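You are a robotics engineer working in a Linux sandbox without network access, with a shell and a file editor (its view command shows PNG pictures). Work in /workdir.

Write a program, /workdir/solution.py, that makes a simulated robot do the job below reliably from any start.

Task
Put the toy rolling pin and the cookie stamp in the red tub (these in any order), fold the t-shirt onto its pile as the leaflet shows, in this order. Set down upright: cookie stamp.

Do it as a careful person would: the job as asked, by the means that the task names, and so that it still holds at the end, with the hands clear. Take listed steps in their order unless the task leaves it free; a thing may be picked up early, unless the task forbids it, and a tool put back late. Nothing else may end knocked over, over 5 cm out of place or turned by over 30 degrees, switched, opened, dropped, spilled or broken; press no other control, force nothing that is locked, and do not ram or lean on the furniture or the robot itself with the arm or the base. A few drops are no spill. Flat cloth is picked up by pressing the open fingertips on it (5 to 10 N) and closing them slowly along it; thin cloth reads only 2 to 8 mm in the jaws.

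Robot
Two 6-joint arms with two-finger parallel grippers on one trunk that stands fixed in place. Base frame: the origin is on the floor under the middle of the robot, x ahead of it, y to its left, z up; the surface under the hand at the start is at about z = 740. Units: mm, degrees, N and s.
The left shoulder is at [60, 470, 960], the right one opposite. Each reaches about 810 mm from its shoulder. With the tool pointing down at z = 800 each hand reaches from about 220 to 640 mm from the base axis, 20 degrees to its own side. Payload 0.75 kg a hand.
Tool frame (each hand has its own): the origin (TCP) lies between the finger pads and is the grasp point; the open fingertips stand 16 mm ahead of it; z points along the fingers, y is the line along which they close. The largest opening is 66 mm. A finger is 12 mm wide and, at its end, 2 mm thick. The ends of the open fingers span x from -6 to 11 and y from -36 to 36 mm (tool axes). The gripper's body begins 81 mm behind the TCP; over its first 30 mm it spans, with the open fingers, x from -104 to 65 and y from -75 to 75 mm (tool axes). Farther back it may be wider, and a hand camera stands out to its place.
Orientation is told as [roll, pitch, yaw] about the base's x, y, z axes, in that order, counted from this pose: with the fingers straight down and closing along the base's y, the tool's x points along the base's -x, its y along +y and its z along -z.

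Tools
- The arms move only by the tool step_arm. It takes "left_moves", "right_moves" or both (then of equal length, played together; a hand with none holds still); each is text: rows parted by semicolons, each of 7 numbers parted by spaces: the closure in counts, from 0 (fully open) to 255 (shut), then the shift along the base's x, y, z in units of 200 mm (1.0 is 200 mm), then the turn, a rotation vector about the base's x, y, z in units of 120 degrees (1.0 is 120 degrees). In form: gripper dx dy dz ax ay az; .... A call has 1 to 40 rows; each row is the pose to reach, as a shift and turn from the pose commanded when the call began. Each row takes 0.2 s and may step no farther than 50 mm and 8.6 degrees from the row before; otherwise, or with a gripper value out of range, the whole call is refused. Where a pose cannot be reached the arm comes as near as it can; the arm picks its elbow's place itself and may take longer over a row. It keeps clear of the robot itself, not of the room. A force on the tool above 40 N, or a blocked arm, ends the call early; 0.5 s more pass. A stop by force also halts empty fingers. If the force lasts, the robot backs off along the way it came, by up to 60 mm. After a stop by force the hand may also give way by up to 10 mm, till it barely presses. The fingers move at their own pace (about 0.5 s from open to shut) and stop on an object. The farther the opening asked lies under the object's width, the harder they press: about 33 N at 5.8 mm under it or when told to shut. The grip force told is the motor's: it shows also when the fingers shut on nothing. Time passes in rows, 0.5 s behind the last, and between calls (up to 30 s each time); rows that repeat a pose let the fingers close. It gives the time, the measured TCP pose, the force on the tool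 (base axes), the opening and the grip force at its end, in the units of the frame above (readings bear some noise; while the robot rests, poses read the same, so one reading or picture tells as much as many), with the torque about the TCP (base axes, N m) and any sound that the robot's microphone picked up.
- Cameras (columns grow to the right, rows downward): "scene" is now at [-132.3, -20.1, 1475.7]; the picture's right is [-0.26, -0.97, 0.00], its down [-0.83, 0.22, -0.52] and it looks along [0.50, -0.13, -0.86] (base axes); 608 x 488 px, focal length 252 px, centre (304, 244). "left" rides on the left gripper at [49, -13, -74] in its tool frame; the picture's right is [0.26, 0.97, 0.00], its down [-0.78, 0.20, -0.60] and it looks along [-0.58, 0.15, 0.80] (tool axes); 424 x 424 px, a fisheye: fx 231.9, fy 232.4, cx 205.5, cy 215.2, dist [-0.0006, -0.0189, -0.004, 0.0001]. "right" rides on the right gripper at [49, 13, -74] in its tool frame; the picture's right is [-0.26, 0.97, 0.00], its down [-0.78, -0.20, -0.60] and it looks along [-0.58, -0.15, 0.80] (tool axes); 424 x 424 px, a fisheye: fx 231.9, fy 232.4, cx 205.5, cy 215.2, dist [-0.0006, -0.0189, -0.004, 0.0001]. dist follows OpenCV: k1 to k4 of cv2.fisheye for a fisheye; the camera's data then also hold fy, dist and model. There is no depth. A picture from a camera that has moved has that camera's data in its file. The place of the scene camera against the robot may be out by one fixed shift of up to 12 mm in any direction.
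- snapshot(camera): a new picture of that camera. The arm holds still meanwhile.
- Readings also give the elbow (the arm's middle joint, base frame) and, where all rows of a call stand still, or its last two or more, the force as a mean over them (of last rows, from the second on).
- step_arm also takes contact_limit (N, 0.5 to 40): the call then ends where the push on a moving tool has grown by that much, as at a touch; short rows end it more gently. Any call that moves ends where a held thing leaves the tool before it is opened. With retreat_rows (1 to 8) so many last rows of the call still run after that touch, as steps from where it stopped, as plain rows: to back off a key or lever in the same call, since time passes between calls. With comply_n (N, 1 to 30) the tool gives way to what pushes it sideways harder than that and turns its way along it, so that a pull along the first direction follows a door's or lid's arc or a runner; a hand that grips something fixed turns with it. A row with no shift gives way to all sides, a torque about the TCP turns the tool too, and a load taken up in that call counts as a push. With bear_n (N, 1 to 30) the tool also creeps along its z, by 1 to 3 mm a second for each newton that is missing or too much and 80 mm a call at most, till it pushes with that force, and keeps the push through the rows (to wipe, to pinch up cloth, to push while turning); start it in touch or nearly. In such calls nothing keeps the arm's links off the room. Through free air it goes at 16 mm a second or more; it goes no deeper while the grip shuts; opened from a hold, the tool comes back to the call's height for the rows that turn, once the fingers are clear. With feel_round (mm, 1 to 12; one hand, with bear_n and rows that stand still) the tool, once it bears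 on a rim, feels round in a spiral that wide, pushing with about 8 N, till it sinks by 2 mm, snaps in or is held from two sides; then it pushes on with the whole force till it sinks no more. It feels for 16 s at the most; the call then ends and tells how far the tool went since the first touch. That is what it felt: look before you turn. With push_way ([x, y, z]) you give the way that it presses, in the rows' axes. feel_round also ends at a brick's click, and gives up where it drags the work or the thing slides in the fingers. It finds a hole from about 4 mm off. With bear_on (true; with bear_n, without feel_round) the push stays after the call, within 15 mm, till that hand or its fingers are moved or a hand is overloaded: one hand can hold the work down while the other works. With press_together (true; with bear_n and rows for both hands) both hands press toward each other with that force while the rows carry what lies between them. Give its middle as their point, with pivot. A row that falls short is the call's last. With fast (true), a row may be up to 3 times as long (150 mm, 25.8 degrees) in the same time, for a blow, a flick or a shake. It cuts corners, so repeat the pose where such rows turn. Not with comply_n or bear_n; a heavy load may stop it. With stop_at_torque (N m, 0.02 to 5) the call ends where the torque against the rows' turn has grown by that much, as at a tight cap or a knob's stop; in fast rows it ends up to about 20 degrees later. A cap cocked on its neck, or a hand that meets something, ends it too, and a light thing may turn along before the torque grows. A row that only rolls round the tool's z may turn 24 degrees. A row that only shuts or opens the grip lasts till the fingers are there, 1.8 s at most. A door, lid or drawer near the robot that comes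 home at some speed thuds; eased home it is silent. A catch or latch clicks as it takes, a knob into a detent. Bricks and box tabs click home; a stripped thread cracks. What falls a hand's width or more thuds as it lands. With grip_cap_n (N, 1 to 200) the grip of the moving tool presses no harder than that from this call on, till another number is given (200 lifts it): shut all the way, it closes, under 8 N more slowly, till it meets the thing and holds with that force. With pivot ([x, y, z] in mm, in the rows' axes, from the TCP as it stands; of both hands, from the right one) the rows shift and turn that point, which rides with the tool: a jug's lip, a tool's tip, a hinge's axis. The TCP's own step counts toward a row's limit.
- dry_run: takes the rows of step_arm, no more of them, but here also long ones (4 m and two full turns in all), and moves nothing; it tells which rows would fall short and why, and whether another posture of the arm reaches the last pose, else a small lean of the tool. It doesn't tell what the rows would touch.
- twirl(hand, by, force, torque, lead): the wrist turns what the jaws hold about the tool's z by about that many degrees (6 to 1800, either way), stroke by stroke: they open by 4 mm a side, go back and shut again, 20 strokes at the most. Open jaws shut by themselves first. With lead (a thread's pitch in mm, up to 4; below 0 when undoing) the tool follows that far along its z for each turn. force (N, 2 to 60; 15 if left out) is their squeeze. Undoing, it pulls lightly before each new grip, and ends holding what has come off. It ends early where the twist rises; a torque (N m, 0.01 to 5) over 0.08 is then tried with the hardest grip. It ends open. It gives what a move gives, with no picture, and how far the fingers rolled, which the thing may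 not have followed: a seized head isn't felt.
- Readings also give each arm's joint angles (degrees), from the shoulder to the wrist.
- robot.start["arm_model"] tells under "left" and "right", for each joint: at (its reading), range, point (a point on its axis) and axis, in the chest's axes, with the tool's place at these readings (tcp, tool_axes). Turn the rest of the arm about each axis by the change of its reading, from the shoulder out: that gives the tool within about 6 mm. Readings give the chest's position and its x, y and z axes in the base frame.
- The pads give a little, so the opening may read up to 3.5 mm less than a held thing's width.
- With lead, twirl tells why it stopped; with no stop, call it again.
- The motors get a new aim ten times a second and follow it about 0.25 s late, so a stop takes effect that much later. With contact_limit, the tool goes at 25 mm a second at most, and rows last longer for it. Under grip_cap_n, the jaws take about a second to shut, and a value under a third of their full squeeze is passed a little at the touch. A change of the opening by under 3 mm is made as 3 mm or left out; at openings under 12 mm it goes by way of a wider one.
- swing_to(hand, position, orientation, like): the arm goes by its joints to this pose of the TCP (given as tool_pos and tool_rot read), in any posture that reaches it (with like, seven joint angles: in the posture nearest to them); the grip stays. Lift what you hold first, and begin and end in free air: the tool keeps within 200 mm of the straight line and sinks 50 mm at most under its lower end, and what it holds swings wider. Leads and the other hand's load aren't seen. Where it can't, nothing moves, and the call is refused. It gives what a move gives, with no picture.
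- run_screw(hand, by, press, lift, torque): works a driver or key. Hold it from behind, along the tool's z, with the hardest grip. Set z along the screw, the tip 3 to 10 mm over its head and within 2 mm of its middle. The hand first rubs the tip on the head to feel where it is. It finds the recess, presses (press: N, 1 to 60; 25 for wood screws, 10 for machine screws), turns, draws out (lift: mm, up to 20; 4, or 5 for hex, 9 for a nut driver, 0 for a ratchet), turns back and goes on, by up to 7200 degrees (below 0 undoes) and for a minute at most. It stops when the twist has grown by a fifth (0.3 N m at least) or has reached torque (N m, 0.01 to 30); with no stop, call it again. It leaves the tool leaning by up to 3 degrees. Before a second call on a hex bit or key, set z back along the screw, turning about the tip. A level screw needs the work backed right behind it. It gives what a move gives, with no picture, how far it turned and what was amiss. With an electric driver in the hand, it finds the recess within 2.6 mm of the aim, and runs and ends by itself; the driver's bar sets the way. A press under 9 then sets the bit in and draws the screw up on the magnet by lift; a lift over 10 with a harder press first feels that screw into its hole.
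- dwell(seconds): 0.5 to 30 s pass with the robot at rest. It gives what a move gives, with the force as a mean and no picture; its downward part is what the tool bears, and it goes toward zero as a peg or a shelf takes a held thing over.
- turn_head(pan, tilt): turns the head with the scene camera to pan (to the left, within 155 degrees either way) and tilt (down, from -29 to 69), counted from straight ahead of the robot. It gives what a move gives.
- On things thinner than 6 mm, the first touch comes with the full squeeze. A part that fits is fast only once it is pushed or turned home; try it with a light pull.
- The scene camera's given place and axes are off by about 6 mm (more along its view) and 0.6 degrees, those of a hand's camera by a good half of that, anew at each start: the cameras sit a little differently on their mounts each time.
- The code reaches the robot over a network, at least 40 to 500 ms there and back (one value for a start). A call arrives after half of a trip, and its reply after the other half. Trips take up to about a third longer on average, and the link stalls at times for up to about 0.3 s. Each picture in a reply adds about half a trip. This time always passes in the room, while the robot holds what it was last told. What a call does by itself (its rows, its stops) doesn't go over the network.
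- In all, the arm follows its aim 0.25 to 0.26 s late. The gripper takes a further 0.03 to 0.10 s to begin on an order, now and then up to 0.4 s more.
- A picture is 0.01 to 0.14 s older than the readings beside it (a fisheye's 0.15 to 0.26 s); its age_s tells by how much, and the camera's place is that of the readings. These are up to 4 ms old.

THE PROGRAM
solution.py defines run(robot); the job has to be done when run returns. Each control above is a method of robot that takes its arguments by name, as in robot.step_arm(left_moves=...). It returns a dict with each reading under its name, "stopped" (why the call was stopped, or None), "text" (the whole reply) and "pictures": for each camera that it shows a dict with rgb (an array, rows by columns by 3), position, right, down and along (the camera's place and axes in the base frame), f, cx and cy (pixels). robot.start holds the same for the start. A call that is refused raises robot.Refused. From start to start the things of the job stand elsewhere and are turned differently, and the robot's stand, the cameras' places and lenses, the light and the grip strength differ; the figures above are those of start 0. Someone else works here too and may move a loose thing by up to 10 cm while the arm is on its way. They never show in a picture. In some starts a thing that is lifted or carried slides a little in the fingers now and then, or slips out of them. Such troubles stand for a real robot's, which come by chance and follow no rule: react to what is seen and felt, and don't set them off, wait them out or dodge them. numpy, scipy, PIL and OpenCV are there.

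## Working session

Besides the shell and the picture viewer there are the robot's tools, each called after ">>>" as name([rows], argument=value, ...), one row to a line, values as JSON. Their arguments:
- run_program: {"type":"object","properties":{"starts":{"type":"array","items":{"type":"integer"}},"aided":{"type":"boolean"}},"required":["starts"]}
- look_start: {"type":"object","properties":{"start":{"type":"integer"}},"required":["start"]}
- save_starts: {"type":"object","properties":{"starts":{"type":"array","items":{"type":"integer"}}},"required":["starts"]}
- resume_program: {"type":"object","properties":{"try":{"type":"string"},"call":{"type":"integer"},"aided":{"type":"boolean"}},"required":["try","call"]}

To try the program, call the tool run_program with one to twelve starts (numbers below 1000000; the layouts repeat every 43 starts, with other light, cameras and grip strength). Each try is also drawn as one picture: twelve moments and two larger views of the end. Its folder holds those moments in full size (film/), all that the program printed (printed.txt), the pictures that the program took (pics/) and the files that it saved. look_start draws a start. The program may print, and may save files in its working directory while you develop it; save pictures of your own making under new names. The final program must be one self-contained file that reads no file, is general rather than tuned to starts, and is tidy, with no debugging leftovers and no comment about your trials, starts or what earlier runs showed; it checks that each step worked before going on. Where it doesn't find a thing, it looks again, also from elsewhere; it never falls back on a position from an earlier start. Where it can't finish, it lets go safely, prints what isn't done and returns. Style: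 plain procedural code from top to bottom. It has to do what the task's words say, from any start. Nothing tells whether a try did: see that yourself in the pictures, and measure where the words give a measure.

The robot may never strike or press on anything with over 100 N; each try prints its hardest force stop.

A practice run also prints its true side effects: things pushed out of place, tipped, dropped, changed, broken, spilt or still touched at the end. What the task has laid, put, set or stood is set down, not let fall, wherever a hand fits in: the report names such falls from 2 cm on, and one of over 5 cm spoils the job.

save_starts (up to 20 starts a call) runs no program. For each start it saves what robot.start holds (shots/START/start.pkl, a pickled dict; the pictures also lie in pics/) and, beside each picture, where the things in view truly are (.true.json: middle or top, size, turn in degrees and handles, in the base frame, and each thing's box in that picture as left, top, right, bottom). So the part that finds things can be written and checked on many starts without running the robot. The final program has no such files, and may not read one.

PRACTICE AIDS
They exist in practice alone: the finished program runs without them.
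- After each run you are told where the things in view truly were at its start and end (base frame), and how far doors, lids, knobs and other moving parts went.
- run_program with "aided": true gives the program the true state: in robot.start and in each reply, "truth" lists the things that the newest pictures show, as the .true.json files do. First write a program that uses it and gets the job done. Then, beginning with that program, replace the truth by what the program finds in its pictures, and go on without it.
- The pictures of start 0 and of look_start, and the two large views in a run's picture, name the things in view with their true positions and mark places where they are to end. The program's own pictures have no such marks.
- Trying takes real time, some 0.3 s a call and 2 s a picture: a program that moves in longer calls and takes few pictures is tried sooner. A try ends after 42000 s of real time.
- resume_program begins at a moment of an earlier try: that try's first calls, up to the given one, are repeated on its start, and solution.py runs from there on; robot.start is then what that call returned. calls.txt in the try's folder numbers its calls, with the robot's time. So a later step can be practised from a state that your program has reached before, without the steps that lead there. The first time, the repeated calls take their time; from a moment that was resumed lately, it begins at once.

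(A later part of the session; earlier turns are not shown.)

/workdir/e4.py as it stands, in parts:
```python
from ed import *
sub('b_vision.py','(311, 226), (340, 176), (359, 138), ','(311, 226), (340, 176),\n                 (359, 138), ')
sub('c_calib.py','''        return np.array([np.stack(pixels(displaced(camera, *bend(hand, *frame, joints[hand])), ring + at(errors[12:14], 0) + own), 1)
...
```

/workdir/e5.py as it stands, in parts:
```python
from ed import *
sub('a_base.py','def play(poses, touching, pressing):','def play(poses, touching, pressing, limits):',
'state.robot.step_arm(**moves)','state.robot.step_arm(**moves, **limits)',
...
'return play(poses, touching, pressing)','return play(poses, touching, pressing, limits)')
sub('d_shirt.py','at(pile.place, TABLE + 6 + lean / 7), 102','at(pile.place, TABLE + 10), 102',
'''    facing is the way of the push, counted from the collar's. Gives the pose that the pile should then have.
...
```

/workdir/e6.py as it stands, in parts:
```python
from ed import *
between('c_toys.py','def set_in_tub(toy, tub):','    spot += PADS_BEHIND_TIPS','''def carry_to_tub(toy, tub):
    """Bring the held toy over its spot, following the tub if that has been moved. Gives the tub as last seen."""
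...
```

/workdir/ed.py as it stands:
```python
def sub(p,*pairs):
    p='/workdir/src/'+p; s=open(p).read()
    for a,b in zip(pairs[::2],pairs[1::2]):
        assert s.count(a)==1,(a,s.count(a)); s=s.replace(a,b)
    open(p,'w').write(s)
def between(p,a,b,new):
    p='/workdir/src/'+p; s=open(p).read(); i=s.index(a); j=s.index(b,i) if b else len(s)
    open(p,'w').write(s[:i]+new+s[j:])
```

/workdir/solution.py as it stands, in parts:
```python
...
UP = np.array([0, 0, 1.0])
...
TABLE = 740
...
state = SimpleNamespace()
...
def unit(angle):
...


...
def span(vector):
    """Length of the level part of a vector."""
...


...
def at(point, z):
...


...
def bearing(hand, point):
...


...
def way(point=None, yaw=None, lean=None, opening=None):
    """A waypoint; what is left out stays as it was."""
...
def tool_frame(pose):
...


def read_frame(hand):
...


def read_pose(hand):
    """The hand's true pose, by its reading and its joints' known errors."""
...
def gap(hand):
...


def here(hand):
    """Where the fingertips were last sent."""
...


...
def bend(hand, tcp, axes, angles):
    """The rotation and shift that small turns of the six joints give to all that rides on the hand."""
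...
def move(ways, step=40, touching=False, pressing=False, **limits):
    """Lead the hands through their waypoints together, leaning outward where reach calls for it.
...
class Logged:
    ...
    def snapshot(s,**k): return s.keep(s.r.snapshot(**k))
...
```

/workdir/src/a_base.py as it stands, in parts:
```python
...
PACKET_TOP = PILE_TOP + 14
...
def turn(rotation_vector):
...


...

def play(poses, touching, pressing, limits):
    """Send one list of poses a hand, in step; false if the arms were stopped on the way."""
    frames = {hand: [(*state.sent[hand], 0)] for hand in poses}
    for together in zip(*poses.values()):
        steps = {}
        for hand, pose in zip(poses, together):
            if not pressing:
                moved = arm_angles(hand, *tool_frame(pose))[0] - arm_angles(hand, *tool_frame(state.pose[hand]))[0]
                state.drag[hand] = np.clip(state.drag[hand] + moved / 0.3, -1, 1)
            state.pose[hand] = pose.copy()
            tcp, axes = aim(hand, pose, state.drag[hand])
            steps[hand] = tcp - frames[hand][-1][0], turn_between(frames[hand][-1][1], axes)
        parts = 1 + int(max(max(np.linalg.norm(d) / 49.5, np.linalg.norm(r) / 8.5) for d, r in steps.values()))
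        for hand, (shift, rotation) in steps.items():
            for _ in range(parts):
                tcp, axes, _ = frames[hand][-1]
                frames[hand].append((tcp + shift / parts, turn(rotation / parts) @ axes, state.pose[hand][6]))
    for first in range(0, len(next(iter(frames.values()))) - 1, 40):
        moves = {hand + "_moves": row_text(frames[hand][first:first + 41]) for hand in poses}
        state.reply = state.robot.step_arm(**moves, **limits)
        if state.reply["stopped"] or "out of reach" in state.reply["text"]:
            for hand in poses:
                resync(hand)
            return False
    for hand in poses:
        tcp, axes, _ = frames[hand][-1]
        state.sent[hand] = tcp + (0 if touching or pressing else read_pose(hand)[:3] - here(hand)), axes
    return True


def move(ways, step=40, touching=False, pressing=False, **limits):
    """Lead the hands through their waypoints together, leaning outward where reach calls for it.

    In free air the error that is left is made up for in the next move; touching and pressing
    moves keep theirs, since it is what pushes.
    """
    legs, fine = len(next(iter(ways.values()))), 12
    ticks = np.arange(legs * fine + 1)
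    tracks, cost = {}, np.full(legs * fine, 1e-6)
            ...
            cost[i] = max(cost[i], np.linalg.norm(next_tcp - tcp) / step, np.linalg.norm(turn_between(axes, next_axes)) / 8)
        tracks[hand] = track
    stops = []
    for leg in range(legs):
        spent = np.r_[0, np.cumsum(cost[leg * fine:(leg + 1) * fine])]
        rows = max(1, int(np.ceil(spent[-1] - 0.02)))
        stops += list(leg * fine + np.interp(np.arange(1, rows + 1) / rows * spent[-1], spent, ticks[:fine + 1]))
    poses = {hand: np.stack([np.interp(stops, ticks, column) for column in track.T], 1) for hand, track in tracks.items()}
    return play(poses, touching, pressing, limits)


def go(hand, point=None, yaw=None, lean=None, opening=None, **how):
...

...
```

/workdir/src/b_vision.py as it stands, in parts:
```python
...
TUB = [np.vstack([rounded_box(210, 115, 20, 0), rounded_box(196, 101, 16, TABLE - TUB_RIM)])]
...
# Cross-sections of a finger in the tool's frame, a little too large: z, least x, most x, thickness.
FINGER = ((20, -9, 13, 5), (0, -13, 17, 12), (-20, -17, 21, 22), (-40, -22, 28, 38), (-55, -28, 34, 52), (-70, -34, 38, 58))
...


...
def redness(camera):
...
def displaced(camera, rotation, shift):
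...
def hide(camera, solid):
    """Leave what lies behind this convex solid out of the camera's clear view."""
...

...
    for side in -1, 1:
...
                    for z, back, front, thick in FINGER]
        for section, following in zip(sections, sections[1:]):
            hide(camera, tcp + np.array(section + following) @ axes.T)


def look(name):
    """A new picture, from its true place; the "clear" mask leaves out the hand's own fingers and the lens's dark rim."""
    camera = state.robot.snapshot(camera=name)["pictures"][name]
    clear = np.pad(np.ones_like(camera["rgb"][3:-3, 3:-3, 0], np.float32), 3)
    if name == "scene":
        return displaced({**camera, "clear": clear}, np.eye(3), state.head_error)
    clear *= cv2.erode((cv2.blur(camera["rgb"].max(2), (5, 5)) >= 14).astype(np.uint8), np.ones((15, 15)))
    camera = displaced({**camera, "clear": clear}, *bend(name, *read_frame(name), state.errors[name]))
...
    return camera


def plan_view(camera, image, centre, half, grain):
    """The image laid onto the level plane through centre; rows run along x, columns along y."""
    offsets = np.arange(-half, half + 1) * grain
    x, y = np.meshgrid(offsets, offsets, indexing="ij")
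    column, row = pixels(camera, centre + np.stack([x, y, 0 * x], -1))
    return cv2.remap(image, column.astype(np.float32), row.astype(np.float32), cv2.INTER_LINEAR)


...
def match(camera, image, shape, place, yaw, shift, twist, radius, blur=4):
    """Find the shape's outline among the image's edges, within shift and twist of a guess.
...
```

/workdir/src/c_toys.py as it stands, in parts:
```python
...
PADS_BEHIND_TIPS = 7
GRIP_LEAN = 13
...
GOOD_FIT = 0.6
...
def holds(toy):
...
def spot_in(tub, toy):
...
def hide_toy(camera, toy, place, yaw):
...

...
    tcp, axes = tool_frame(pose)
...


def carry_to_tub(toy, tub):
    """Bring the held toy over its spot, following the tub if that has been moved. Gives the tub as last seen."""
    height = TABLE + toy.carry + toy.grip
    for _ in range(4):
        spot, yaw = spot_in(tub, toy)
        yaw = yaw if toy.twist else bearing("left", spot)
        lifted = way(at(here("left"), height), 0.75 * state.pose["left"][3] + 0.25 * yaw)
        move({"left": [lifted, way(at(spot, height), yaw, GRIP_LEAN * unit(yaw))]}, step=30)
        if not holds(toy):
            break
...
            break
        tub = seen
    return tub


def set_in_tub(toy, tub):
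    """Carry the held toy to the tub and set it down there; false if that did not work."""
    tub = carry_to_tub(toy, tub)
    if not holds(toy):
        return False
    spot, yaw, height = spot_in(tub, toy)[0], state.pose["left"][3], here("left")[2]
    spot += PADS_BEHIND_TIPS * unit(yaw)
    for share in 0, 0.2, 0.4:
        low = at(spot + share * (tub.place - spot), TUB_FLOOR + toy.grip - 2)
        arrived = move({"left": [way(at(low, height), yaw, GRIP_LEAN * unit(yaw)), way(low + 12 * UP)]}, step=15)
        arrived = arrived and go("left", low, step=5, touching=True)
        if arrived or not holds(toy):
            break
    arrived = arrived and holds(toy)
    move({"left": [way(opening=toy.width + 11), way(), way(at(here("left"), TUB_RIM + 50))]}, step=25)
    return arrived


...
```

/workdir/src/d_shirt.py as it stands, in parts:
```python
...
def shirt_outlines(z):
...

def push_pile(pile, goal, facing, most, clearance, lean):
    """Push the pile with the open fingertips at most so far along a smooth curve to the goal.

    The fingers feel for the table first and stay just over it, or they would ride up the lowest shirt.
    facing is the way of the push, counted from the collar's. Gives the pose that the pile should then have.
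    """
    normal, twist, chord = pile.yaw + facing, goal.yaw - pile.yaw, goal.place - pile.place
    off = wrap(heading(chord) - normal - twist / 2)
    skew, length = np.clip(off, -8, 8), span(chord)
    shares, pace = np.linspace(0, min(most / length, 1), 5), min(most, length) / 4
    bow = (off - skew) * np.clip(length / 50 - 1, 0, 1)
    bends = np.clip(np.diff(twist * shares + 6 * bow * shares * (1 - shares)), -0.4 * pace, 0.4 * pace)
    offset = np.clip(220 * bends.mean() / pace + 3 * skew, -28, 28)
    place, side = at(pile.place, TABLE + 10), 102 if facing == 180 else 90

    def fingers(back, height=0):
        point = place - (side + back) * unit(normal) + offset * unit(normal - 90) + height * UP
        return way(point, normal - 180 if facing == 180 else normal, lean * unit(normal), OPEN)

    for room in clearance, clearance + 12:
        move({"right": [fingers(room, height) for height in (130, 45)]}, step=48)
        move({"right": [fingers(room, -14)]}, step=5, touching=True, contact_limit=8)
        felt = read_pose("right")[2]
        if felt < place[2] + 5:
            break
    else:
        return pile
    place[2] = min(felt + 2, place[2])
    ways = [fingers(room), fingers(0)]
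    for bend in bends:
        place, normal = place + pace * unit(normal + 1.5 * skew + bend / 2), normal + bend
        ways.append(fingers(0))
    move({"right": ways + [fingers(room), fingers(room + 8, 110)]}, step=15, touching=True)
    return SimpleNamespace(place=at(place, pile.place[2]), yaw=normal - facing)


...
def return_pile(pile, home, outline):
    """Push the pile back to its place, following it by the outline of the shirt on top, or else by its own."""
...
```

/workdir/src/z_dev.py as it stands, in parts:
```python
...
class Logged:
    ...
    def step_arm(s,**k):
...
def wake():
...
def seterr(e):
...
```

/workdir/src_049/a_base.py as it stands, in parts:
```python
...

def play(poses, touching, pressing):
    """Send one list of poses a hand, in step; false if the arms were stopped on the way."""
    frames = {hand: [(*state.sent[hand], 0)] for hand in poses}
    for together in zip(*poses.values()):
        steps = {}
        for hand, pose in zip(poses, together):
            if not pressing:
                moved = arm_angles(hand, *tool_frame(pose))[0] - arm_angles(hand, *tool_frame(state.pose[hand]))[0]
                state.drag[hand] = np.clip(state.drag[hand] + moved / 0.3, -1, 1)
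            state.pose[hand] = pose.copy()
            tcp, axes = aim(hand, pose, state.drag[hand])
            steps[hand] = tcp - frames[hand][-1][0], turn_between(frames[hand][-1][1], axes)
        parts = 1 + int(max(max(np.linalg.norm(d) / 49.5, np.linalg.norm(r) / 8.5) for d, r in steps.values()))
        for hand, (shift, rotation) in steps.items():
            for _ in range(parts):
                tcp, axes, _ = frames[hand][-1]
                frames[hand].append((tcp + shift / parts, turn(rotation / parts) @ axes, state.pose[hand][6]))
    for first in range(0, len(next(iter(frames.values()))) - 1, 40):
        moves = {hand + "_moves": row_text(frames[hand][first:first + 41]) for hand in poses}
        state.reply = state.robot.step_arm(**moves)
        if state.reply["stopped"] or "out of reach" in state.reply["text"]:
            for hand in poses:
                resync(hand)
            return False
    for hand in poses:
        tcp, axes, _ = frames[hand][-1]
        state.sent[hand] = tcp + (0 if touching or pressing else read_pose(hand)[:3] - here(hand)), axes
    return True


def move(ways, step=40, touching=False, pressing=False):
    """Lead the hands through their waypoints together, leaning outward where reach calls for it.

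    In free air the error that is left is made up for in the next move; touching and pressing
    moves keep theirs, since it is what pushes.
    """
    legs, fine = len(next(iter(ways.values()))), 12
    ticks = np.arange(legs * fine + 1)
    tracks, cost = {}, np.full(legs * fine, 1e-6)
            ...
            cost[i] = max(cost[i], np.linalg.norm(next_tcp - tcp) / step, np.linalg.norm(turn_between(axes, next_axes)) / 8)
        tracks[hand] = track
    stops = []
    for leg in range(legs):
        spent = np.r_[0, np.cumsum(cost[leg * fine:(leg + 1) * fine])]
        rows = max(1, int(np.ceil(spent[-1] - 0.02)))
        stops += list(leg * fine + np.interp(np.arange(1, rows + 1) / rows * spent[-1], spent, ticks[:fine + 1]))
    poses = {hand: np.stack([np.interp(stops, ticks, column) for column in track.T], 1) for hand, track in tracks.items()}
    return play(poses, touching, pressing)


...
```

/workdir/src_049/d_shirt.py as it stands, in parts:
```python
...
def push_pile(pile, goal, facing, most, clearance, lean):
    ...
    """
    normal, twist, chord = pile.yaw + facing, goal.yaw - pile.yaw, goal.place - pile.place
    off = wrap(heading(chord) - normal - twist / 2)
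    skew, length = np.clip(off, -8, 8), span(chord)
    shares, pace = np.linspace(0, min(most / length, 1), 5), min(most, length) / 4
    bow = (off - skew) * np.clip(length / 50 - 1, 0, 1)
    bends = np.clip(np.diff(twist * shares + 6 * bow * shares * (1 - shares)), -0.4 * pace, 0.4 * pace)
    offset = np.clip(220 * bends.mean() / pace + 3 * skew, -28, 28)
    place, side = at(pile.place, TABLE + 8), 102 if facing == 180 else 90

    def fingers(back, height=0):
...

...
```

```bash
cd /workdir && cat > e7.py <<'E'
from ed import *
between('b_vision.py','def look(name):','def plan_view','''def hide_fingers(camera, hand):
    tcp, axes = tool_frame(read_pose(hand))
    for side in -1, 1:
        sections = [[(x, side * (gap(hand) / 2 + y), z) for x in (back, front) for y in (-3, thick)]
                    for z, back, front, thick in FINGER]
        for section, following in zip(sections, sections[1:]):
            hide(camera, tcp + np.array(section + following) @ axes.T)


def look(name):
    """A new picture, from its true place; the "clear" mask leaves out the hand's own fingers and the lens's dark rim."""
    camera = state.robot.snapshot(camera=name)["pictures"][name]
    clear = np.pad(np.ones_like(camera["rgb"][3:-3, 3:-3, 0], np.float32), 3)
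    if name == "scene":
        return displaced({**camera, "clear": clear}, np.eye(3), state.head_error)
    clear *= cv2.erode((cv2.blur(camera["rgb"].max(2), (5, 5)) >= 14).astype(np.uint8), np.ones((15, 15)))
    camera = displaced({**camera, "clear": clear}, *bend(name, *read_frame(name), state.errors[name]))
    hide_fingers(camera, name)
    return camera


''')
sub('b_vision.py','''(-70, -34, 38, 58))
''','''(-70, -34, 38, 58))
GRIPPER_BODY = np.array([(x, y, z) for x in (-50, 66) for y in (-75, 75) for z in (-66, -220)])
''')
between('c_toys.py','def carry_to_tub(toy, tub):','def set_in_tub','''def tub_past_hand(toy, tub):
    """Where the head camera sees the tub, past the hand and the toy in it."""
    camera, pose = look("scene"), read_pose("left")
    tcp, axes = tool_frame(pose)
    hide(camera, tcp + GRIPPER_BODY @ axes.T)
    hide_fingers(camera, "left")
    hide_toy(camera, toy, pose[:3] - PADS_BEHIND_TIPS * unit(pose[3]) + (toy.middle - toy.grip) * UP, pose[3])
    return match(camera, redness(camera), TUB, tub.place, tub.yaw, 130, 40, 150)


def carry_to_tub(toy, tub):
    """Bring the held toy over its spot, following the tub if that has been moved. Gives the tub as last seen."""
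    height = TABLE + toy.carry + toy.grip
    for _ in range(4):
        spot, yaw = spot_in(tub, toy)
        yaw = yaw if toy.twist else bearing("left", spot)
        lifted = way(at(here("left"), height), 0.75 * state.pose["left"][3] + 0.25 * yaw)
        move({"left": [lifted, way(at(spot, height), yaw, GRIP_LEAN * unit(yaw))]}, step=30)
        if not holds(toy):
            break
        seen = tub_past_hand(toy, tub)
        if seen.fit < 0.5 or span(seen.place - tub.place) < 20:
            break
        tub = seen
    return tub


''')
E
python3 e7.py && ./mk.sh && grep -q GRIPPER_BODY solution.py && ls q; (cat job_tub.txt; echo "trial('rolling pin')") > q/a; for d in runs/050_* runs/049_*; do grep -E '  M.*look_in_tub.*,785\]' $d/log.txt | head -1 | sed -E 's/.* d (\S+).*/\1/' | tr '\n' ' '; done
```

```text
[1,-2] [-2,-9] [0,-6] [6,2] [-4,-4] [2,2] [10,-4] [9,4] [8,0] [-2,-8] [2,5] [0,2] [4,4] [-2,-4] [-2,-2] [0,-5] [8,5] [2,-2] [-3,2] [-2,-4] [2,0] [0,-2] 
```

>>> resume_program(try="050_start8", call=38, aided=true)

```text
start 8: the program ran to its end; ended at 154 s after 94 calls; force stops 0; side effects: kid pin is still touched; picture: runs/057_start8/film.png
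truly, at the start (base frame, mm): toy rolling pin middle [320.0, 84.0, 756.0], turned -79.0 degrees; kid tub top [505.0, 210.0, 744.0], turned -90.0 degrees; cookie stamp middle [463.0, 95.0, 771.0], turned -94.0 degrees; teal t-shirt middle [505.0, -140.0, 742.0], its own corners (two of the hem, then the upper outer ends) [[287.0, -7.0, 742.0], [314.0, -307.0, 743.0], [626.0, -360.0, 743.0], [586.0, 99.0, 743.0]], the middle of its top edge [684.0, -124.0, 742.0], 100% lying open; red tub middle [505.0, 210.0, 762.0], turned -90.0 degrees
truly, at the end (base frame, mm): toy rolling pin middle [504.0, 196.0, 834.0], turned 5.0 degrees; cookie stamp middle [438.0, 226.0, 775.0], turned -83.0 degrees; teal t-shirt middle [505.0, -140.0, 742.0], its own corners (two of the hem, then the upper outer ends) [[287.0, -7.0, 742.0], [314.0, -307.0, 743.0], [626.0, -360.0, 743.0], [586.0, 99.0, 743.0]], the middle of its top edge [684.0, -124.0, 742.0], 100% lying open; red tub middle [505.0, 210.0, 762.0], turned -90.0 degrees; jam tart middle [365.0, -715.0, 750.0], turned -90.0 degrees; folded yellow t-shirt middle [461.0, -554.0, 770.0], turned -100.0 degrees; folded pink t-shirt middle [465.0, -550.0, 750.0], turned -103.0 degrees; chocolate brownie middle [455.0, -715.0, 751.0], turned -95.0 degrees; honey bun middle [365.0, -800.0, 752.0], turned -90.0 degrees; cake square middle [455.0, -800.0, 752.0], turned -86.0 degrees; white pastry box inner wall middle [440.0, -902.0, 741.0], turned to 0.0 degrees (shut 90.0, open 0.0); white pastry box right front ear middle [334.0, -956.0, 741.0], turned to -0.0 degrees (shut 90.0, open 0.0); white pastry box wall top middle [440.0, -929.0, 741.0], turned to -0.0 degrees (shut 90.0, open 0.0)
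truly, parts that move: white pastry box inner wall turns from 90 (shut) to 0 (open) degrees: 0 at the start, 0 to 0 on the way, 0 at the end; white pastry box right front ear turns from 90 (shut) to 0 (open) degrees: -0 at the start, -0 to -0 on the way, -0 at the end; white pastry box wall top turns from 90 (shut) to 0 (open) degrees: -0 at the start, -0 to -0 on the way, -0 at the end; white pastry box front wall turns from 90 (shut) to 0 (open) degrees: -0 at the start, -0 to -0 on the way, -0 at the end
```

```bash
cd /workdir && d=$(ls -d runs/* | tail -1); grep -E '^  R|TROUB|!!' $d/log.txt | tr -d '\n' | sed 's/  R/;/g'; echo; grep '^  M' $d/log.txt | sed -E 's/.*fit 0?//' | tr '\n' ' '; python3 -c "
import cv2;cv2.imwrite('v/c.png',cv2.resize(cv2.imread('$d/matches.png')[:603],None,fx=.7,fy=.7,interpolation=cv2.INTER_AREA))"
```

```text
; 100 0 [-100,0] 0 1; 100 30 [3,8] 1 2; 100 60 [2,7] -1 2; 100 90 [2,8] -1 2; 100 120 [2,9] 0 2; 100 150 [1,8] 0 2; 100 180 [2,8] 0 2; 100 210 [2,10] 2 2; 100 240 [2,9] 1 2; 100 270 [1,9] 2 2; 100 300 [0,9] 2 2; 100 330 [1,12] -1 2; 50 0 [2,10] 1 2; 50 45 [2,9] 1 2; 50 90 [4,8] 0 2; 50 135 [4,7] 0 2; 50 180 [4,9] 1 2; 50 225 [4,9] 1 2; 50 270 [2,10] 1 2; 50 315 [2,10] 1 2; 30 0 [4,8] 0 2; 30 180 [4,9] 1 2; 30 90 [4,8] 0 2; 30 270 [4,10] 1 2
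.00 .90 .92 .91 .90 .92 .91 .91 .92 .92 .91 .90 .92 .90 .91 .92 .91 .91 .91 .90 .92 .90 .91 .91 .92 .92 .93 .93 .92 .93 .92 .90 .92 .91 .92 .91 .92 .91 .91 .91 .93 .92 .92 .91 .93 .90 .92 
```

View /workdir/v/c.png

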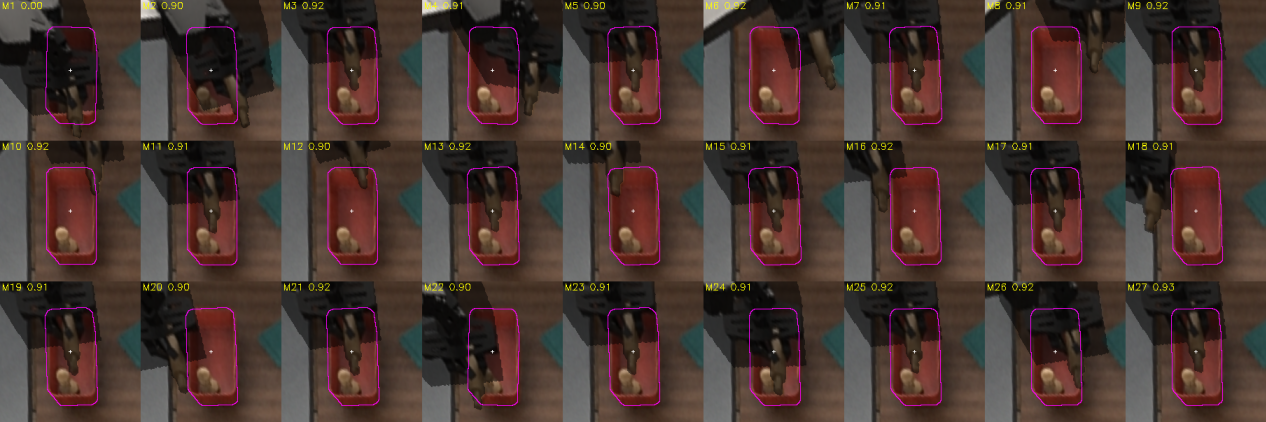

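```bash
cd /workdir && cat > e8.py <<'E'
from ed import *
between('c_toys.py','def tub_past_hand(toy, tub):','def carry_to_tub','''def tub_past_hand(toy, tub):
    """Where the tub is seen past the hand and the toy in it: from the head, or from the hand where that covers it."""
    pose = read_pose("left")
    tcp, axes = tool_frame(pose)
    for name in "scene", "left":
        camera = look(name)
        if name == "scene":
            hide(camera, tcp + GRIPPER_BODY @ axes.T)
            hide_fingers(camera, "left")
        hide_toy(camera, toy, pose[:3] - PADS_BEHIND_TIPS * unit(pose[3]) + (toy.middle - toy.grip) * UP, pose[3])
        seen = match(camera, redness(camera), TUB, tub.place, tub.yaw, 130, 40, 150)
        if seen.fit > GOOD_FIT:
            break
    return seen


''')
E
python3 e8.py && ./mk.sh && sed -i 's/508,208/507,217/' job_tub.txt; (cat job_tub.txt; echo "trial('cookie stamp')") > q/a; (sed 's/for r,a in .*/for r,a in [(100,0),(100,10),(100,350),(90,0),(80,0),(70,0),(100,340),(100,20),(0,0)]:/' job_tub.txt; echo "trial('rolling pin')") > q/b
```

```text
(no output)
```

>>> resume_program(try="050_start8", call=23, aided=true)

```text
start 8: the program ran to its end; ended at 133 s after 98 calls; force stops 0; side effects: kid stamp is still touched; picture: runs/058_start8/film.png
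truly, at the start (base frame, mm): toy rolling pin middle [320.0, 84.0, 756.0], turned -79.0 degrees; kid tub top [505.0, 210.0, 744.0], turned -90.0 degrees; cookie stamp middle [463.0, 95.0, 771.0], turned -94.0 degrees; teal t-shirt middle [505.0, -140.0, 742.0], its own corners (two of the hem, then the upper outer ends) [[287.0, -7.0, 742.0], [314.0, -307.0, 743.0], [626.0, -360.0, 743.0], [586.0, 99.0, 743.0]], the middle of its top edge [684.0, -124.0, 742.0], 100% lying open; red tub middle [505.0, 210.0, 762.0], turned -90.0 degrees
truly, at the end (base frame, mm): toy rolling pin middle [320.0, 84.0, 756.0], turned -79.0 degrees; kid tub top [505.0, 210.0, 744.0], turned -90.0 degrees; cookie stamp middle [433.0, 228.0, 828.0], turned -83.0 degrees; teal t-shirt middle [505.0, -140.0, 742.0], its own corners (two of the hem, then the upper outer ends) [[287.0, -7.0, 742.0], [314.0, -307.0, 743.0], [626.0, -360.0, 743.0], [586.0, 99.0, 743.0]], the middle of its top edge [684.0, -124.0, 742.0], 100% lying open; red tub middle [505.0, 210.0, 762.0], turned -90.0 degrees; jam tart middle [365.0, -715.0, 750.0], turned -90.0 degrees; folded yellow t-shirt middle [461.0, -554.0, 770.0], turned -100.0 degrees; folded pink t-shirt middle [465.0, -550.0, 750.0], turned -103.0 degrees; chocolate brownie middle [455.0, -715.0, 751.0], turned -95.0 degrees; honey bun middle [365.0, -800.0, 752.0], turned -90.0 degrees; cake square middle [455.0, -800.0, 752.0], turned -86.0 degrees; hexagon cake middle [345.0, 610.0, 758.0], turned -90.0 degrees; white pastry box inner wall middle [440.0, -902.0, 741.0], turned to 0.0 degrees (shut 90.0, open 0.0); white pastry box right front ear middle [334.0, -956.0, 741.0], turned to -0.0 degrees (shut 90.0, open 0.0); white pastry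 box wall top middle [440.0, -929.0, 741.0], turned to -0.0 degrees (shut 90.0, open 0.0)
truly, parts that move: white pastry box inner wall turns from 90 (shut) to 0 (open) degrees: 0 at the start, 0 to 0 on the way, 0 at the end; white pastry box right front ear turns from 90 (shut) to 0 (open) degrees: -0 at the start, -0 to -0 on the way, -0 at the end; white pastry box wall top turns from 90 (shut) to 0 (open) degrees: -0 at the start, -0 to -0 on the way, -0 at the end; white pastry box front wall turns from 90 (shut) to 0 (open) degrees: -0 at the start, -0 to -0 on the way, -0 at the end
```

>>> resume_program(try="050_start8", call=38, aided=true)

```text
start 8: the program ran to its end; ended at 99 s after 34 calls; force stops 0; side effects: kid pin is still touched; picture: runs/059_start8/film.png
truly, at the start (base frame, mm): toy rolling pin middle [320.0, 84.0, 756.0], turned -79.0 degrees; kid tub top [505.0, 210.0, 744.0], turned -90.0 degrees; cookie stamp middle [463.0, 95.0, 771.0], turned -94.0 degrees; teal t-shirt middle [505.0, -140.0, 742.0], its own corners (two of the hem, then the upper outer ends) [[287.0, -7.0, 742.0], [314.0, -307.0, 743.0], [626.0, -360.0, 743.0], [586.0, 99.0, 743.0]], the middle of its top edge [684.0, -124.0, 742.0], 100% lying open; red tub middle [505.0, 210.0, 762.0], turned -90.0 degrees
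truly, at the end (base frame, mm): toy rolling pin middle [498.0, 193.0, 836.0], turned 4.0 degrees; cookie stamp middle [438.0, 226.0, 775.0], turned -83.0 degrees; teal t-shirt middle [505.0, -140.0, 742.0], its own corners (two of the hem, then the upper outer ends) [[287.0, -7.0, 742.0], [314.0, -307.0, 743.0], [626.0, -360.0, 743.0], [586.0, 99.0, 743.0]], the middle of its top edge [684.0, -124.0, 742.0], 100% lying open; red tub middle [505.0, 210.0, 762.0], turned -90.0 degrees; jam tart middle [365.0, -715.0, 750.0], turned -90.0 degrees; folded yellow t-shirt middle [461.0, -554.0, 770.0], turned -100.0 degrees; folded pink t-shirt middle [465.0, -550.0, 750.0], turned -103.0 degrees; chocolate brownie middle [455.0, -715.0, 751.0], turned -95.0 degrees; honey bun middle [365.0, -800.0, 752.0], turned -90.0 degrees; cake square middle [455.0, -800.0, 752.0], turned -86.0 degrees; white pastry box inner wall middle [440.0, -902.0, 741.0], turned to 0.0 degrees (shut 90.0, open 0.0); white pastry box right front ear middle [334.0, -956.0, 741.0], turned to -0.0 degrees (shut 90.0, open 0.0); white pastry box wall top middle [440.0, -929.0, 741.0], turned to -0.0 degrees (shut 90.0, open 0.0); white pastry box front wall middle [440.0, -957.0, 741.0], turned to -0.0 degrees (shut 90.0, open 0.0)
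truly, parts that move: white pastry box inner wall turns from 90 (shut) to 0 (open) degrees: 0 at the start, 0 to 0 on the way, 0 at the end; white pastry box right front ear turns from 90 (shut) to 0 (open) degrees: -0 at the start, -0 to -0 on the way, -0 at the end; white pastry box wall top turns from 90 (shut) to 0 (open) degrees: -0 at the start, -0 to -0 on the way, -0 at the end; white pastry box front wall turns from 90 (shut) to 0 (open) degrees: -0 at the start, -0 to -0 on the way, -0 at the end
```

```bash
cd /workdir && for d in $(ls -d runs/* | tail -2); do grep -E '^  R|TROUB|!!' $d/log.txt | tr -d '\n' | sed 's/  R/;/g'; echo; grep '^  M' $d/log.txt | sed -E 's/.*fit 0?//' | tr '\n' ' '; echo; done
```

```text
; 100 0 [0,2] -1 2; 100 30 [3,-1] -1 2; 100 60 [3,0] 0 2; 100 90 [4,-3] -1 2; 100 120 [5,-1] 0 2; 100 150 [4,-1] 0 2; 100 180 [4,0] 0 2; 100 210 [2,0] 2 2; 100 240 [0,-2] 1 2; 100 270 [2,-1] 0 2; 100 300 [2,0] 0 2; 100 330 [1,1] -2 2; 50 0 [0,2] -1 2; 50 45 [0,1] 0 2; 50 90 [4,-1] 0 2; 50 135 [5,1] 1 2; 50 180 [4,2] 1 2; 50 225 [2,1] 1 2; 50 270 [2,0] 0 2; 50 315 [2,1] -1 2; 30 0 [2,2] 0 2; 30 180 [3,1] 1 2; 30 90 [4,0] 1 2; 30 270 [2,1] 1 2
.72 .93 .37 .84 .92 .44 .91 .92 .88 .92 .90 .92 .87 .92 .91 .92 .88 .92 .89 .92 .89 .92 .91 .91 .89 .92 .85 .93 .83 .92 .88 .93 .90 .92 .90 .93 .91 .93 .92 .93 .91 .91 .87 .91 .91 .92 .90 .92 .93 .92 
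; 100 0 [6,2] 0 2; 100 10 [-98,-17] 14 2; 100 350 [4,1] 1 2; 90 0 [4,0] -2 2; 80 0 [4,0] 0 2; 70 0 [4,2] 2 2; 100 340 [3,1] 1 2; 100 20 [-5,-11] -7 2; 0 0 [0,0] 0 1
.92 .92 .00 .00 .93 .91 .95 .93 .91 .93 .94 .91 .91 .91 .00 .89 .92 .92 
```

```bash
cd /workdir && cat > e9.py <<'E'
from ed import *
between('c_toys.py','def tub_past_hand(toy, tub):','def set_in_tub','''def tub_past_hand(toy, tub):
    """Where the head camera sees the tub, past the hand and the toy in it."""
    camera, pose = look("scene"), read_pose("left")
    tcp, axes = tool_frame(pose)
    hide(camera, tcp + GRIPPER_BODY @ axes.T)
    hide_fingers(camera, "left")
    hide_toy(camera, toy, pose[:3] - PADS_BEHIND_TIPS * unit(pose[3]) + (toy.middle - toy.grip) * UP, pose[3])
    return match(camera, redness(camera), TUB, tub.place, tub.yaw, 130, 40, 150)


def carry_to_tub(toy, tub):
    """Bring the held toy over the tub, following that if it has been moved. Gives the tub as last seen."""
    height, out_of_view = TABLE + toy.carry + toy.grip, 0
    for _ in range(5):
        spot, yaw = spot_in(tub, toy)
        yaw = yaw if toy.twist else bearing("left", spot)
        lifted = way(at(here("left"), height), 0.75 * state.pose["left"][3] + 0.25 * yaw)
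        move({"left": [lifted, way(at(spot + out_of_view * unit(0), height), yaw, GRIP_LEAN * unit(yaw))]}, step=30)
        if not holds(toy):
            break
        seen = tub_past_hand(toy, tub)
        if seen.fit < GOOD_FIT:
            out_of_view = 80
        elif span(seen.place - tub.place) > 20:
            tub, out_of_view = seen, 0
        else:
            break
    return tub


''')
sub('c_toys.py','height, out_of_view = TABLE','height, onward = TABLE','spot + out_of_view * unit(0)','spot + onward * unit(0)','            out_of_view = 80\n','            onward = 80  # the gripper covers a tub that lies farther off\n','tub, out_of_view = seen, 0','tub, onward = seen, 0')
E
python3 e9.py && ./mk.sh; f='s/for r,a in .*/for r,a in [(100,0),(100,10),(100,350),(90,0),(80,0),(100,30),(100,340),(100,20),(100,60),(0,0)]:/'; (sed "$f" job_tub.txt; echo "trial('cookie stamp')") > q/a; (sed "$f" job_tub.txt; echo "trial('rolling pin')") > q/b
for s in 050_start18 049_start19; do grep -E '^  B |  G u|shirt_outl|^  M.*795\]' runs/$s/log.txt | cut -c1-100 | head -4; grep -E 'push_pile' runs/$s/log.txt | sed -n '/,-2[89]\]\|,-30\]/p' | head -1 | cut -c1-30; done
```

```text
  B 96 [-0.78,-0.12,0.26,2.57,0.27,-1.07,-0.13,-0.91,-0.03,-0.67,0.66,-2.35,-9.22,-11.62]
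  G u [-103,91] l [85,81,93,96] r [-84,-96,-98,-97]
  M37 #116 search<find [410,-343,795] 9 d [-4,8] fit 0.96
  M38 #121 search<find [421,-422,795] 1 d [-13,28] fit 0.96
#112 235 [1065] push_pile<stee
  B 106 [0.15,0.3,-0.27,-2.55,-0.69,3.51,-0.32,0.03,-0.17,2.43,0.41,-0.33,-3.26,-8.42]
  G u [-94,93] l [91,89,94,97] r [-81,-79,-79,-77]
  M39 #126 search<find [370,-345,795] 5 d [8,8] fit 0.95
  M40 #131 search<find [375,-442,795] 6 d [17,13] fit 0.93
#122 276 [1161] push_pile<stee
```

>>> resume_program(try="050_start8", call=23, aided=true)

```text
start 8: the program ran to its end; ended at 83 s after 40 calls; force stops 0; side effects: kid stamp is still touched; picture: runs/060_start8/film.png
truly, at the start (base frame, mm): toy rolling pin middle [320.0, 84.0, 756.0], turned -79.0 degrees; kid tub top [505.0, 210.0, 744.0], turned -90.0 degrees; cookie stamp middle [463.0, 95.0, 771.0], turned -94.0 degrees; teal t-shirt middle [505.0, -140.0, 742.0], its own corners (two of the hem, then the upper outer ends) [[287.0, -7.0, 742.0], [314.0, -307.0, 743.0], [626.0, -360.0, 743.0], [586.0, 99.0, 743.0]], the middle of its top edge [684.0, -124.0, 742.0], 100% lying open; red tub middle [505.0, 210.0, 762.0], turned -90.0 degrees
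truly, at the end (base frame, mm): toy rolling pin middle [320.0, 84.0, 756.0], turned -79.0 degrees; kid tub top [505.0, 210.0, 744.0], turned -90.0 degrees; cookie stamp middle [431.0, 232.0, 826.0], turned -83.0 degrees; teal t-shirt middle [505.0, -140.0, 742.0], its own corners (two of the hem, then the upper outer ends) [[287.0, -7.0, 742.0], [314.0, -307.0, 743.0], [626.0, -360.0, 743.0], [586.0, 99.0, 743.0]], the middle of its top edge [684.0, -124.0, 742.0], 100% lying open; red tub middle [505.0, 210.0, 762.0], turned -90.0 degrees; jam tart middle [365.0, -715.0, 750.0], turned -90.0 degrees; folded yellow t-shirt middle [461.0, -554.0, 770.0], turned -100.0 degrees; folded pink t-shirt middle [465.0, -550.0, 750.0], turned -103.0 degrees; chocolate brownie middle [455.0, -715.0, 751.0], turned -95.0 degrees; honey bun middle [365.0, -800.0, 752.0], turned -90.0 degrees; cake square middle [455.0, -800.0, 752.0], turned -86.0 degrees; hexagon cake middle [345.0, 610.0, 758.0], turned -90.0 degrees; white pastry box inner wall middle [440.0, -902.0, 741.0], turned to 0.0 degrees (shut 90.0, open 0.0); white pastry box right front ear middle [334.0, -956.0, 741.0], turned to -0.0 degrees (shut 90.0, open 0.0); white pastry box wall top middle [440.0, -929.0, 741.0], turned to -0.0 degrees (shut 90.0, open 0.0); birthday candle middle [474.0, 670.0, 775.0], turned -90.0 degrees
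truly, parts that move: white pastry box inner wall turns from 90 (shut) to 0 (open) degrees: 0 at the start, 0 to 0 on the way, 0 at the end; white pastry box right front ear turns from 90 (shut) to 0 (open) degrees: -0 at the start, -0 to -0 on the way, -0 at the end; white pastry box wall top turns from 90 (shut) to 0 (open) degrees: -0 at the start, -0 to -0 on the way, -0 at the end; white pastry box front wall turns from 90 (shut) to 0 (open) degrees: -0 at the start, -0 to -0 on the way, -0 at the end
```

>>> resume_program(try="050_start8", call=38, aided=true)

```text
start 8: the program ran to its end; ended at 110 s after 44 calls; force stops 0; side effects: kid pin is still touched; picture: runs/061_start8/film.png
truly, at the start (base frame, mm): toy rolling pin middle [320.0, 84.0, 756.0], turned -79.0 degrees; kid tub top [505.0, 210.0, 744.0], turned -90.0 degrees; cookie stamp middle [463.0, 95.0, 771.0], turned -94.0 degrees; teal t-shirt middle [505.0, -140.0, 742.0], its own corners (two of the hem, then the upper outer ends) [[287.0, -7.0, 742.0], [314.0, -307.0, 743.0], [626.0, -360.0, 743.0], [586.0, 99.0, 743.0]], the middle of its top edge [684.0, -124.0, 742.0], 100% lying open; red tub middle [505.0, 210.0, 762.0], turned -90.0 degrees
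truly, at the end (base frame, mm): toy rolling pin middle [499.0, 195.0, 837.0], turned 4.0 degrees; kid tub top [505.0, 210.0, 744.0], turned -90.0 degrees; cookie stamp middle [438.0, 226.0, 775.0], turned -83.0 degrees; teal t-shirt middle [505.0, -140.0, 742.0], its own corners (two of the hem, then the upper outer ends) [[287.0, -7.0, 742.0], [314.0, -307.0, 743.0], [626.0, -360.0, 743.0], [586.0, 99.0, 743.0]], the middle of its top edge [684.0, -124.0, 742.0], 100% lying open; red tub middle [505.0, 210.0, 762.0], turned -90.0 degrees; jam tart middle [365.0, -715.0, 750.0], turned -90.0 degrees; folded yellow t-shirt middle [461.0, -554.0, 770.0], turned -100.0 degrees; folded pink t-shirt middle [465.0, -550.0, 750.0], turned -103.0 degrees; chocolate brownie middle [455.0, -715.0, 751.0], turned -95.0 degrees; honey bun middle [365.0, -800.0, 752.0], turned -90.0 degrees; cake square middle [455.0, -800.0, 752.0], turned -86.0 degrees; white pastry box inner wall middle [440.0, -902.0, 741.0], turned to 0.0 degrees (shut 90.0, open 0.0); white pastry box right front ear middle [334.0, -956.0, 741.0], turned to -0.0 degrees (shut 90.0, open 0.0); white pastry box wall top middle [440.0, -929.0, 741.0], turned to -0.0 degrees (shut 90.0, open 0.0); white pastry box front wall middle [440.0, -957.0, 741.0], turned to -0.0 degrees (shut 90.0, open 0.0)
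truly, parts that move: white pastry box inner wall turns from 90 (shut) to 0 (open) degrees: 0 at the start, 0 to 0 on the way, 0 at the end; white pastry box right front ear turns from 90 (shut) to 0 (open) degrees: -0 at the start, -0 to -0 on the way, -0 at the end; white pastry box wall top turns from 90 (shut) to 0 (open) degrees: -0 at the start, -0 to -0 on the way, -0 at the end; white pastry box front wall turns from 90 (shut) to 0 (open) degrees: -0 at the start, -0 to -0 on the way, -0 at the end
```

```bash
cd /workdir && for d in $(ls -d runs/* | tail -2); do grep -E '^  R|TROUB|!!' $d/log.txt | tr -d '\n' | sed 's/  R/;/g'; echo; done
mk(){ E=$(grep -E '^  B ' runs/$1/log.txt | awk '{print $3}'); cat > q/$2 <<EOF
seterr($E); wake()
pile=SimpleNamespace(place=np.array([$3,768.]),yaw=$4); home=SimpleNamespace(place=np.array([$5,768.]),yaw=$6)
outline=(shirt_outlines(PACKET_TOP)[0]-pile.place)*(1,1,0)@turn(pile.yaw*UP); return_pile(pile,home,outline)
EOF
}; mk 050_start18 a 378,-246 19 441,-558 -1; mk 049_start19 b 365,-243 17 382,-552 25
```

```text
; 100 0 [0,2] -1 2; 100 10 [1,1] -1 2; 100 350 [1,1] -1 2; 90 0 [2,2] -1 2; 80 0 [2,2] -1 2; 100 30 [4,0] 0 2; 100 340 [1,1] -1 2; 100 20 [1,1] 1 2; 100 60 [2,1] 1 3; 0 0 [0,0] 0 1
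; 100 0 [6,2] 0 2; 100 10 [4,1] 1 3; 100 350 [4,1] 1 2; 90 0 [4,2] 0 2; 80 0 [4,-2] -1 2; 100 30 [4,-1] 0 3; 100 340 [1,1] 1 2; 100 20 [4,-2] -1 3; 100 60 [4,-3] -1 2; 0 0 [0,0] 0 1
```

>>> resume_program(try="050_start18", call=111, aided=true)

```text
start 18: the program ran to its end; ended at 316 s after 31 calls; force stops 0; side effects: none; picture: runs/062_start18/film.png
truly, at the start (base frame, mm): toy rolling pin middle [367.0, 173.0, 756.0], turned -107.0 degrees; kid tub top [555.0, 160.0, 744.0], turned -90.0 degrees; cookie stamp middle [426.0, -8.0, 771.0], turned -118.0 degrees; teal t-shirt middle [555.0, -190.0, 742.0], its own corners (two of the hem, then the upper outer ends) [[337.0, -57.0, 742.0], [364.0, -357.0, 743.0], [676.0, -410.0, 743.0], [636.0, 49.0, 743.0]], the middle of its top edge [734.0, -174.0, 742.0], 100% lying open; red tub middle [555.0, 160.0, 762.0], turned -90.0 degrees; folded yellow t-shirt middle [441.0, -553.0, 770.0], turned -91.0 degrees; folded pink t-shirt middle [447.0, -548.0, 750.0], turned -94.0 degrees
truly, at the end (base frame, mm): toy rolling pin middle [555.0, 143.0, 760.0], turned 5.0 degrees; kid tub top [556.0, 156.0, 744.0], turned -90.0 degrees; cookie stamp middle [495.0, 174.0, 775.0], turned -99.0 degrees; teal t-shirt middle [423.0, -563.0, 795.0], its own corners (two of the hem, then the upper outer ends) [[513.0, -559.0, 790.0], [495.0, -605.0, 791.0], [487.0, -591.0, 799.0], [471.0, -607.0, 807.0]], the middle of its top edge [523.0, -562.0, 786.0], 29% lying open; folded yellow t-shirt middle [436.0, -558.0, 770.0], turned -94.0 degrees; hexagon cake middle [395.0, 560.0, 758.0], turned -90.0 degrees; folded pink t-shirt middle [444.0, -551.0, 750.0], turned -91.0 degrees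; jam tart middle [415.0, -765.0, 750.0], turned -90.0 degrees; hexagon cake middle [395.0, 650.0, 758.0], turned -90.0 degrees; chocolate brownie middle [505.0, -765.0, 751.0], turned -95.0 degrees; honey bun middle [415.0, -850.0, 752.0], turned -90.0 degrees; low wooden block middle [500.0, 670.0, 753.0], turned -90.0 degrees; birthday candle middle [524.0, 670.0, 775.0], turned -90.0 degrees; cake square middle [505.0, -850.0, 752.0], turned -86.0 degrees; t-shirt leaflet middle [719.0, -663.0, 873.0], turned -97.0 degrees
truly, parts that move: white pastry box inner wall turns from 90 (shut) to 0 (open) degrees: 0 at the start, 0 to 0 on the way, 0 at the end; white pastry box wall top turns from 90 (shut) to 0 (open) degrees: -0 at the start, -0 to -0 on the way, -0 at the end; white pastry box front wall turns from 90 (shut) to 0 (open) degrees: -0 at the start, -0 to -0 on the way, -0 at the end
```

>>> resume_program(try="049_start19", call=121, aided=true)

```text
start 19: the program ran to its end; ended at 342 s after 23 calls; force stops 0; side effects: none; picture: runs/063_start19/film.png
truly, at the start (base frame, mm): toy rolling pin middle [284.0, 159.0, 756.0], turned -68.0 degrees; kid tub top [455.0, 160.0, 744.0], turned -90.0 degrees; cookie stamp middle [306.0, -7.0, 771.0], turned -73.0 degrees; teal t-shirt middle [455.0, -190.0, 742.0], its own corners (two of the hem, then the upper outer ends) [[237.0, -57.0, 742.0], [264.0, -357.0, 743.0], [576.0, -410.0, 743.0], [536.0, 49.0, 743.0]], the middle of its top edge [634.0, -174.0, 742.0], 100% lying open; red tub middle [455.0, 160.0, 762.0], turned -90.0 degrees
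truly, at the end (base frame, mm): toy rolling pin middle [456.0, 145.0, 760.0], turned 4.0 degrees; kid tub top [454.0, 157.0, 744.0], turned -90.0 degrees; cookie stamp middle [388.0, 170.0, 775.0], turned -53.0 degrees; teal t-shirt middle [384.0, -561.0, 794.0], its own corners (two of the hem, then the upper outer ends) [[471.0, -529.0, 793.0], [476.0, -585.0, 786.0], [420.0, -574.0, 796.0], [447.0, -581.0, 798.0]], the middle of its top edge [481.0, -567.0, 785.0], 28% lying open; folded yellow t-shirt middle [390.0, -562.0, 770.0], turned -87.0 degrees; hexagon cake middle [295.0, 560.0, 758.0], turned -90.0 degrees; folded pink t-shirt middle [393.0, -544.0, 750.0], turned -82.0 degrees; jam tart middle [315.0, -765.0, 750.0], turned -90.0 degrees; chocolate brownie middle [405.0, -765.0, 751.0], turned -95.0 degrees; birthday candle middle [424.0, 620.0, 775.0], turned -90.0 degrees; hexagon cake middle [295.0, 650.0, 758.0], turned -90.0 degrees; honey bun middle [315.0, -850.0, 752.0], turned -90.0 degrees; birthday candle middle [424.0, 670.0, 775.0], turned -90.0 degrees; low wooden block middle [400.0, 670.0, 753.0], turned -90.0 degrees; cake square middle [405.0, -850.0, 752.0], turned -86.0 degrees; t-shirt leaflet middle [668.0, -669.0, 873.0], turned -89.0 degrees
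truly, parts that move: white pastry box inner wall turns from 90 (shut) to 0 (open) degrees: 0 at the start, 0 to 0 on the way, 0 at the end; white pastry box wall top turns from 90 (shut) to 0 (open) degrees: -0 at the start, -0 to -0 on the way, -0 at the end
```

```bash
cd /workdir && cat > pp.sh <<'E'
for d in $1; do grep -E 'push_pile|P back|TROUB|!>' $d/log.txt | sed -E 's/ q \[[^]]*\]//; s/^#[0-9]+ [0-9]+ .* r \[([-0-9]+,[-0-9]+,[0-9]+),[^]]*\] e /\1 /; s/ w \S+//; s/!! stopped in row [0-9]+ \(right hand\): /!/' | grep -vE '^[-0-9,]+,79[0-9] ' | cut -c1-${W:-75}; echo; done
E
sh pp.sh "$(ls -d runs/* | tail -2)"
```

```text
343,-123,736 [-2,-4,27] F [2,1,-2] !the force on the tool changed by as muc
339,-111,736 [-3,-4,46] F [-2,-4,-1] !the force on the tool changed by as m
343,-123,736 [-5,-4,49] F [0,-2,-1] !the force on the tool changed by as mu
339,-111,736 [-1,-4,5] F [2,5,-2] !the force on the tool changed by as much
390,-204,853 [0,0,7] F [0,-1,-4] 
391,-216,736 [-1,-1,1] F [2,3,2] !the force on the tool changed by as much 
422,-315,849 [1,0,1] F [0,-2,-5] 
401,-327,736 [-1,0,2] F [-1,-1,1] !the force on the tool changed by as much
401,-382,850 [2,-1,1] F [0,0,-5] 
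404,-396,736 [-2,-1,2] F [-1,0,1] !the force on the tool changed by as much
402,-421,850 [1,-1,2] F [0,-1,-4] 
  P back 31 [444,-551,750] -1 [436,-558,770] -4

354,-112,736 [-3,-4,12] F [1,2,-1] !the force on the tool changed by as muc
375,-215,860 [3,0,7] F [-1,-2,-5] 
385,-197,736 [-3,-4,11] F [3,6,-3] !the force on the tool changed by as muc
378,-299,859 [1,-1,4] F [-2,-2,-4] 
388,-286,736 [-3,-2,10] F [0,2,2] !the force on the tool changed by as much
377,-359,858 [1,0,0] F [0,-2,-3] 
357,-379,736 [-3,1,10] F [0,1,4] !the force on the tool changed by as much 
314,-425,858 [0,-2,0] F [-1,-2,-5] 
  P back 23 [393,-544,750] 8 [390,-562,770] 3
```

```bash
cd /workdir && cat > e10.py <<'E'
from ed import *
sub('a_base.py','def play(poses, touching, pressing, limits):','def play(poses, touching, pressing):',
'state.robot.step_arm(**moves, **limits)','state.robot.step_arm(**moves)',
'def move(ways, step=40, touching=False, pressing=False, **limits):','def move(ways, step=40, touching=False, pressing=False):',
'return play(poses, touching, pressing, limits)','return play(poses, touching, pressing)')
sub('d_shirt.py','at(pile.place, TABLE + 10), 102','at(pile.place, TABLE + 8), 102',
'''def push_pile(pile''','''def feel_down(hand):
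    """Lower the fingertips in small steps until they touch; gives their height."""
    for z in TABLE + 8, TABLE + 4, TABLE, TABLE - 4:
        if not go(hand, at(here(hand), z), step=12, touching=True) or state.reply[hand + "_wrist_force"][2] > 7:
            break
    return read_pose(hand)[2]


def push_pile(pile''',
'''        move({"right": [fingers(room, -14)]}, step=5, touching=True, contact_limit=8)
        felt = read_pose("right")[2]
        if felt < place[2] + 5:
''','''        felt = feel_down("right")
        if felt < TABLE + 14:
''','place[2] = min(felt + 2, place[2])','place[2] = min(felt + 1, TABLE + 10)')
E
python3 e10.py && ./mk.sh; sed -i 's/push_pile|P back/push_pile|feel_down|P back/' pp.sh
mk(){ E=$(grep -E '^  B ' runs/$1/log.txt | awk '{print $3}'); cat > q/$2 <<EOF
seterr($E); wake()
pile=SimpleNamespace(place=np.array([$3,768.]),yaw=$4); home=SimpleNamespace(place=np.array([$5,768.]),yaw=$6)
outline=(shirt_outlines(PACKET_TOP)[0]-pile.place)*(1,1,0)@turn(pile.yaw*UP); return_pile(pile,home,outline)
EOF
}; mk 050_start18 a 378,-246 19 441,-558 -1; mk 049_start19 b 365,-243 17 382,-552 25
```

```text
(no output)
```

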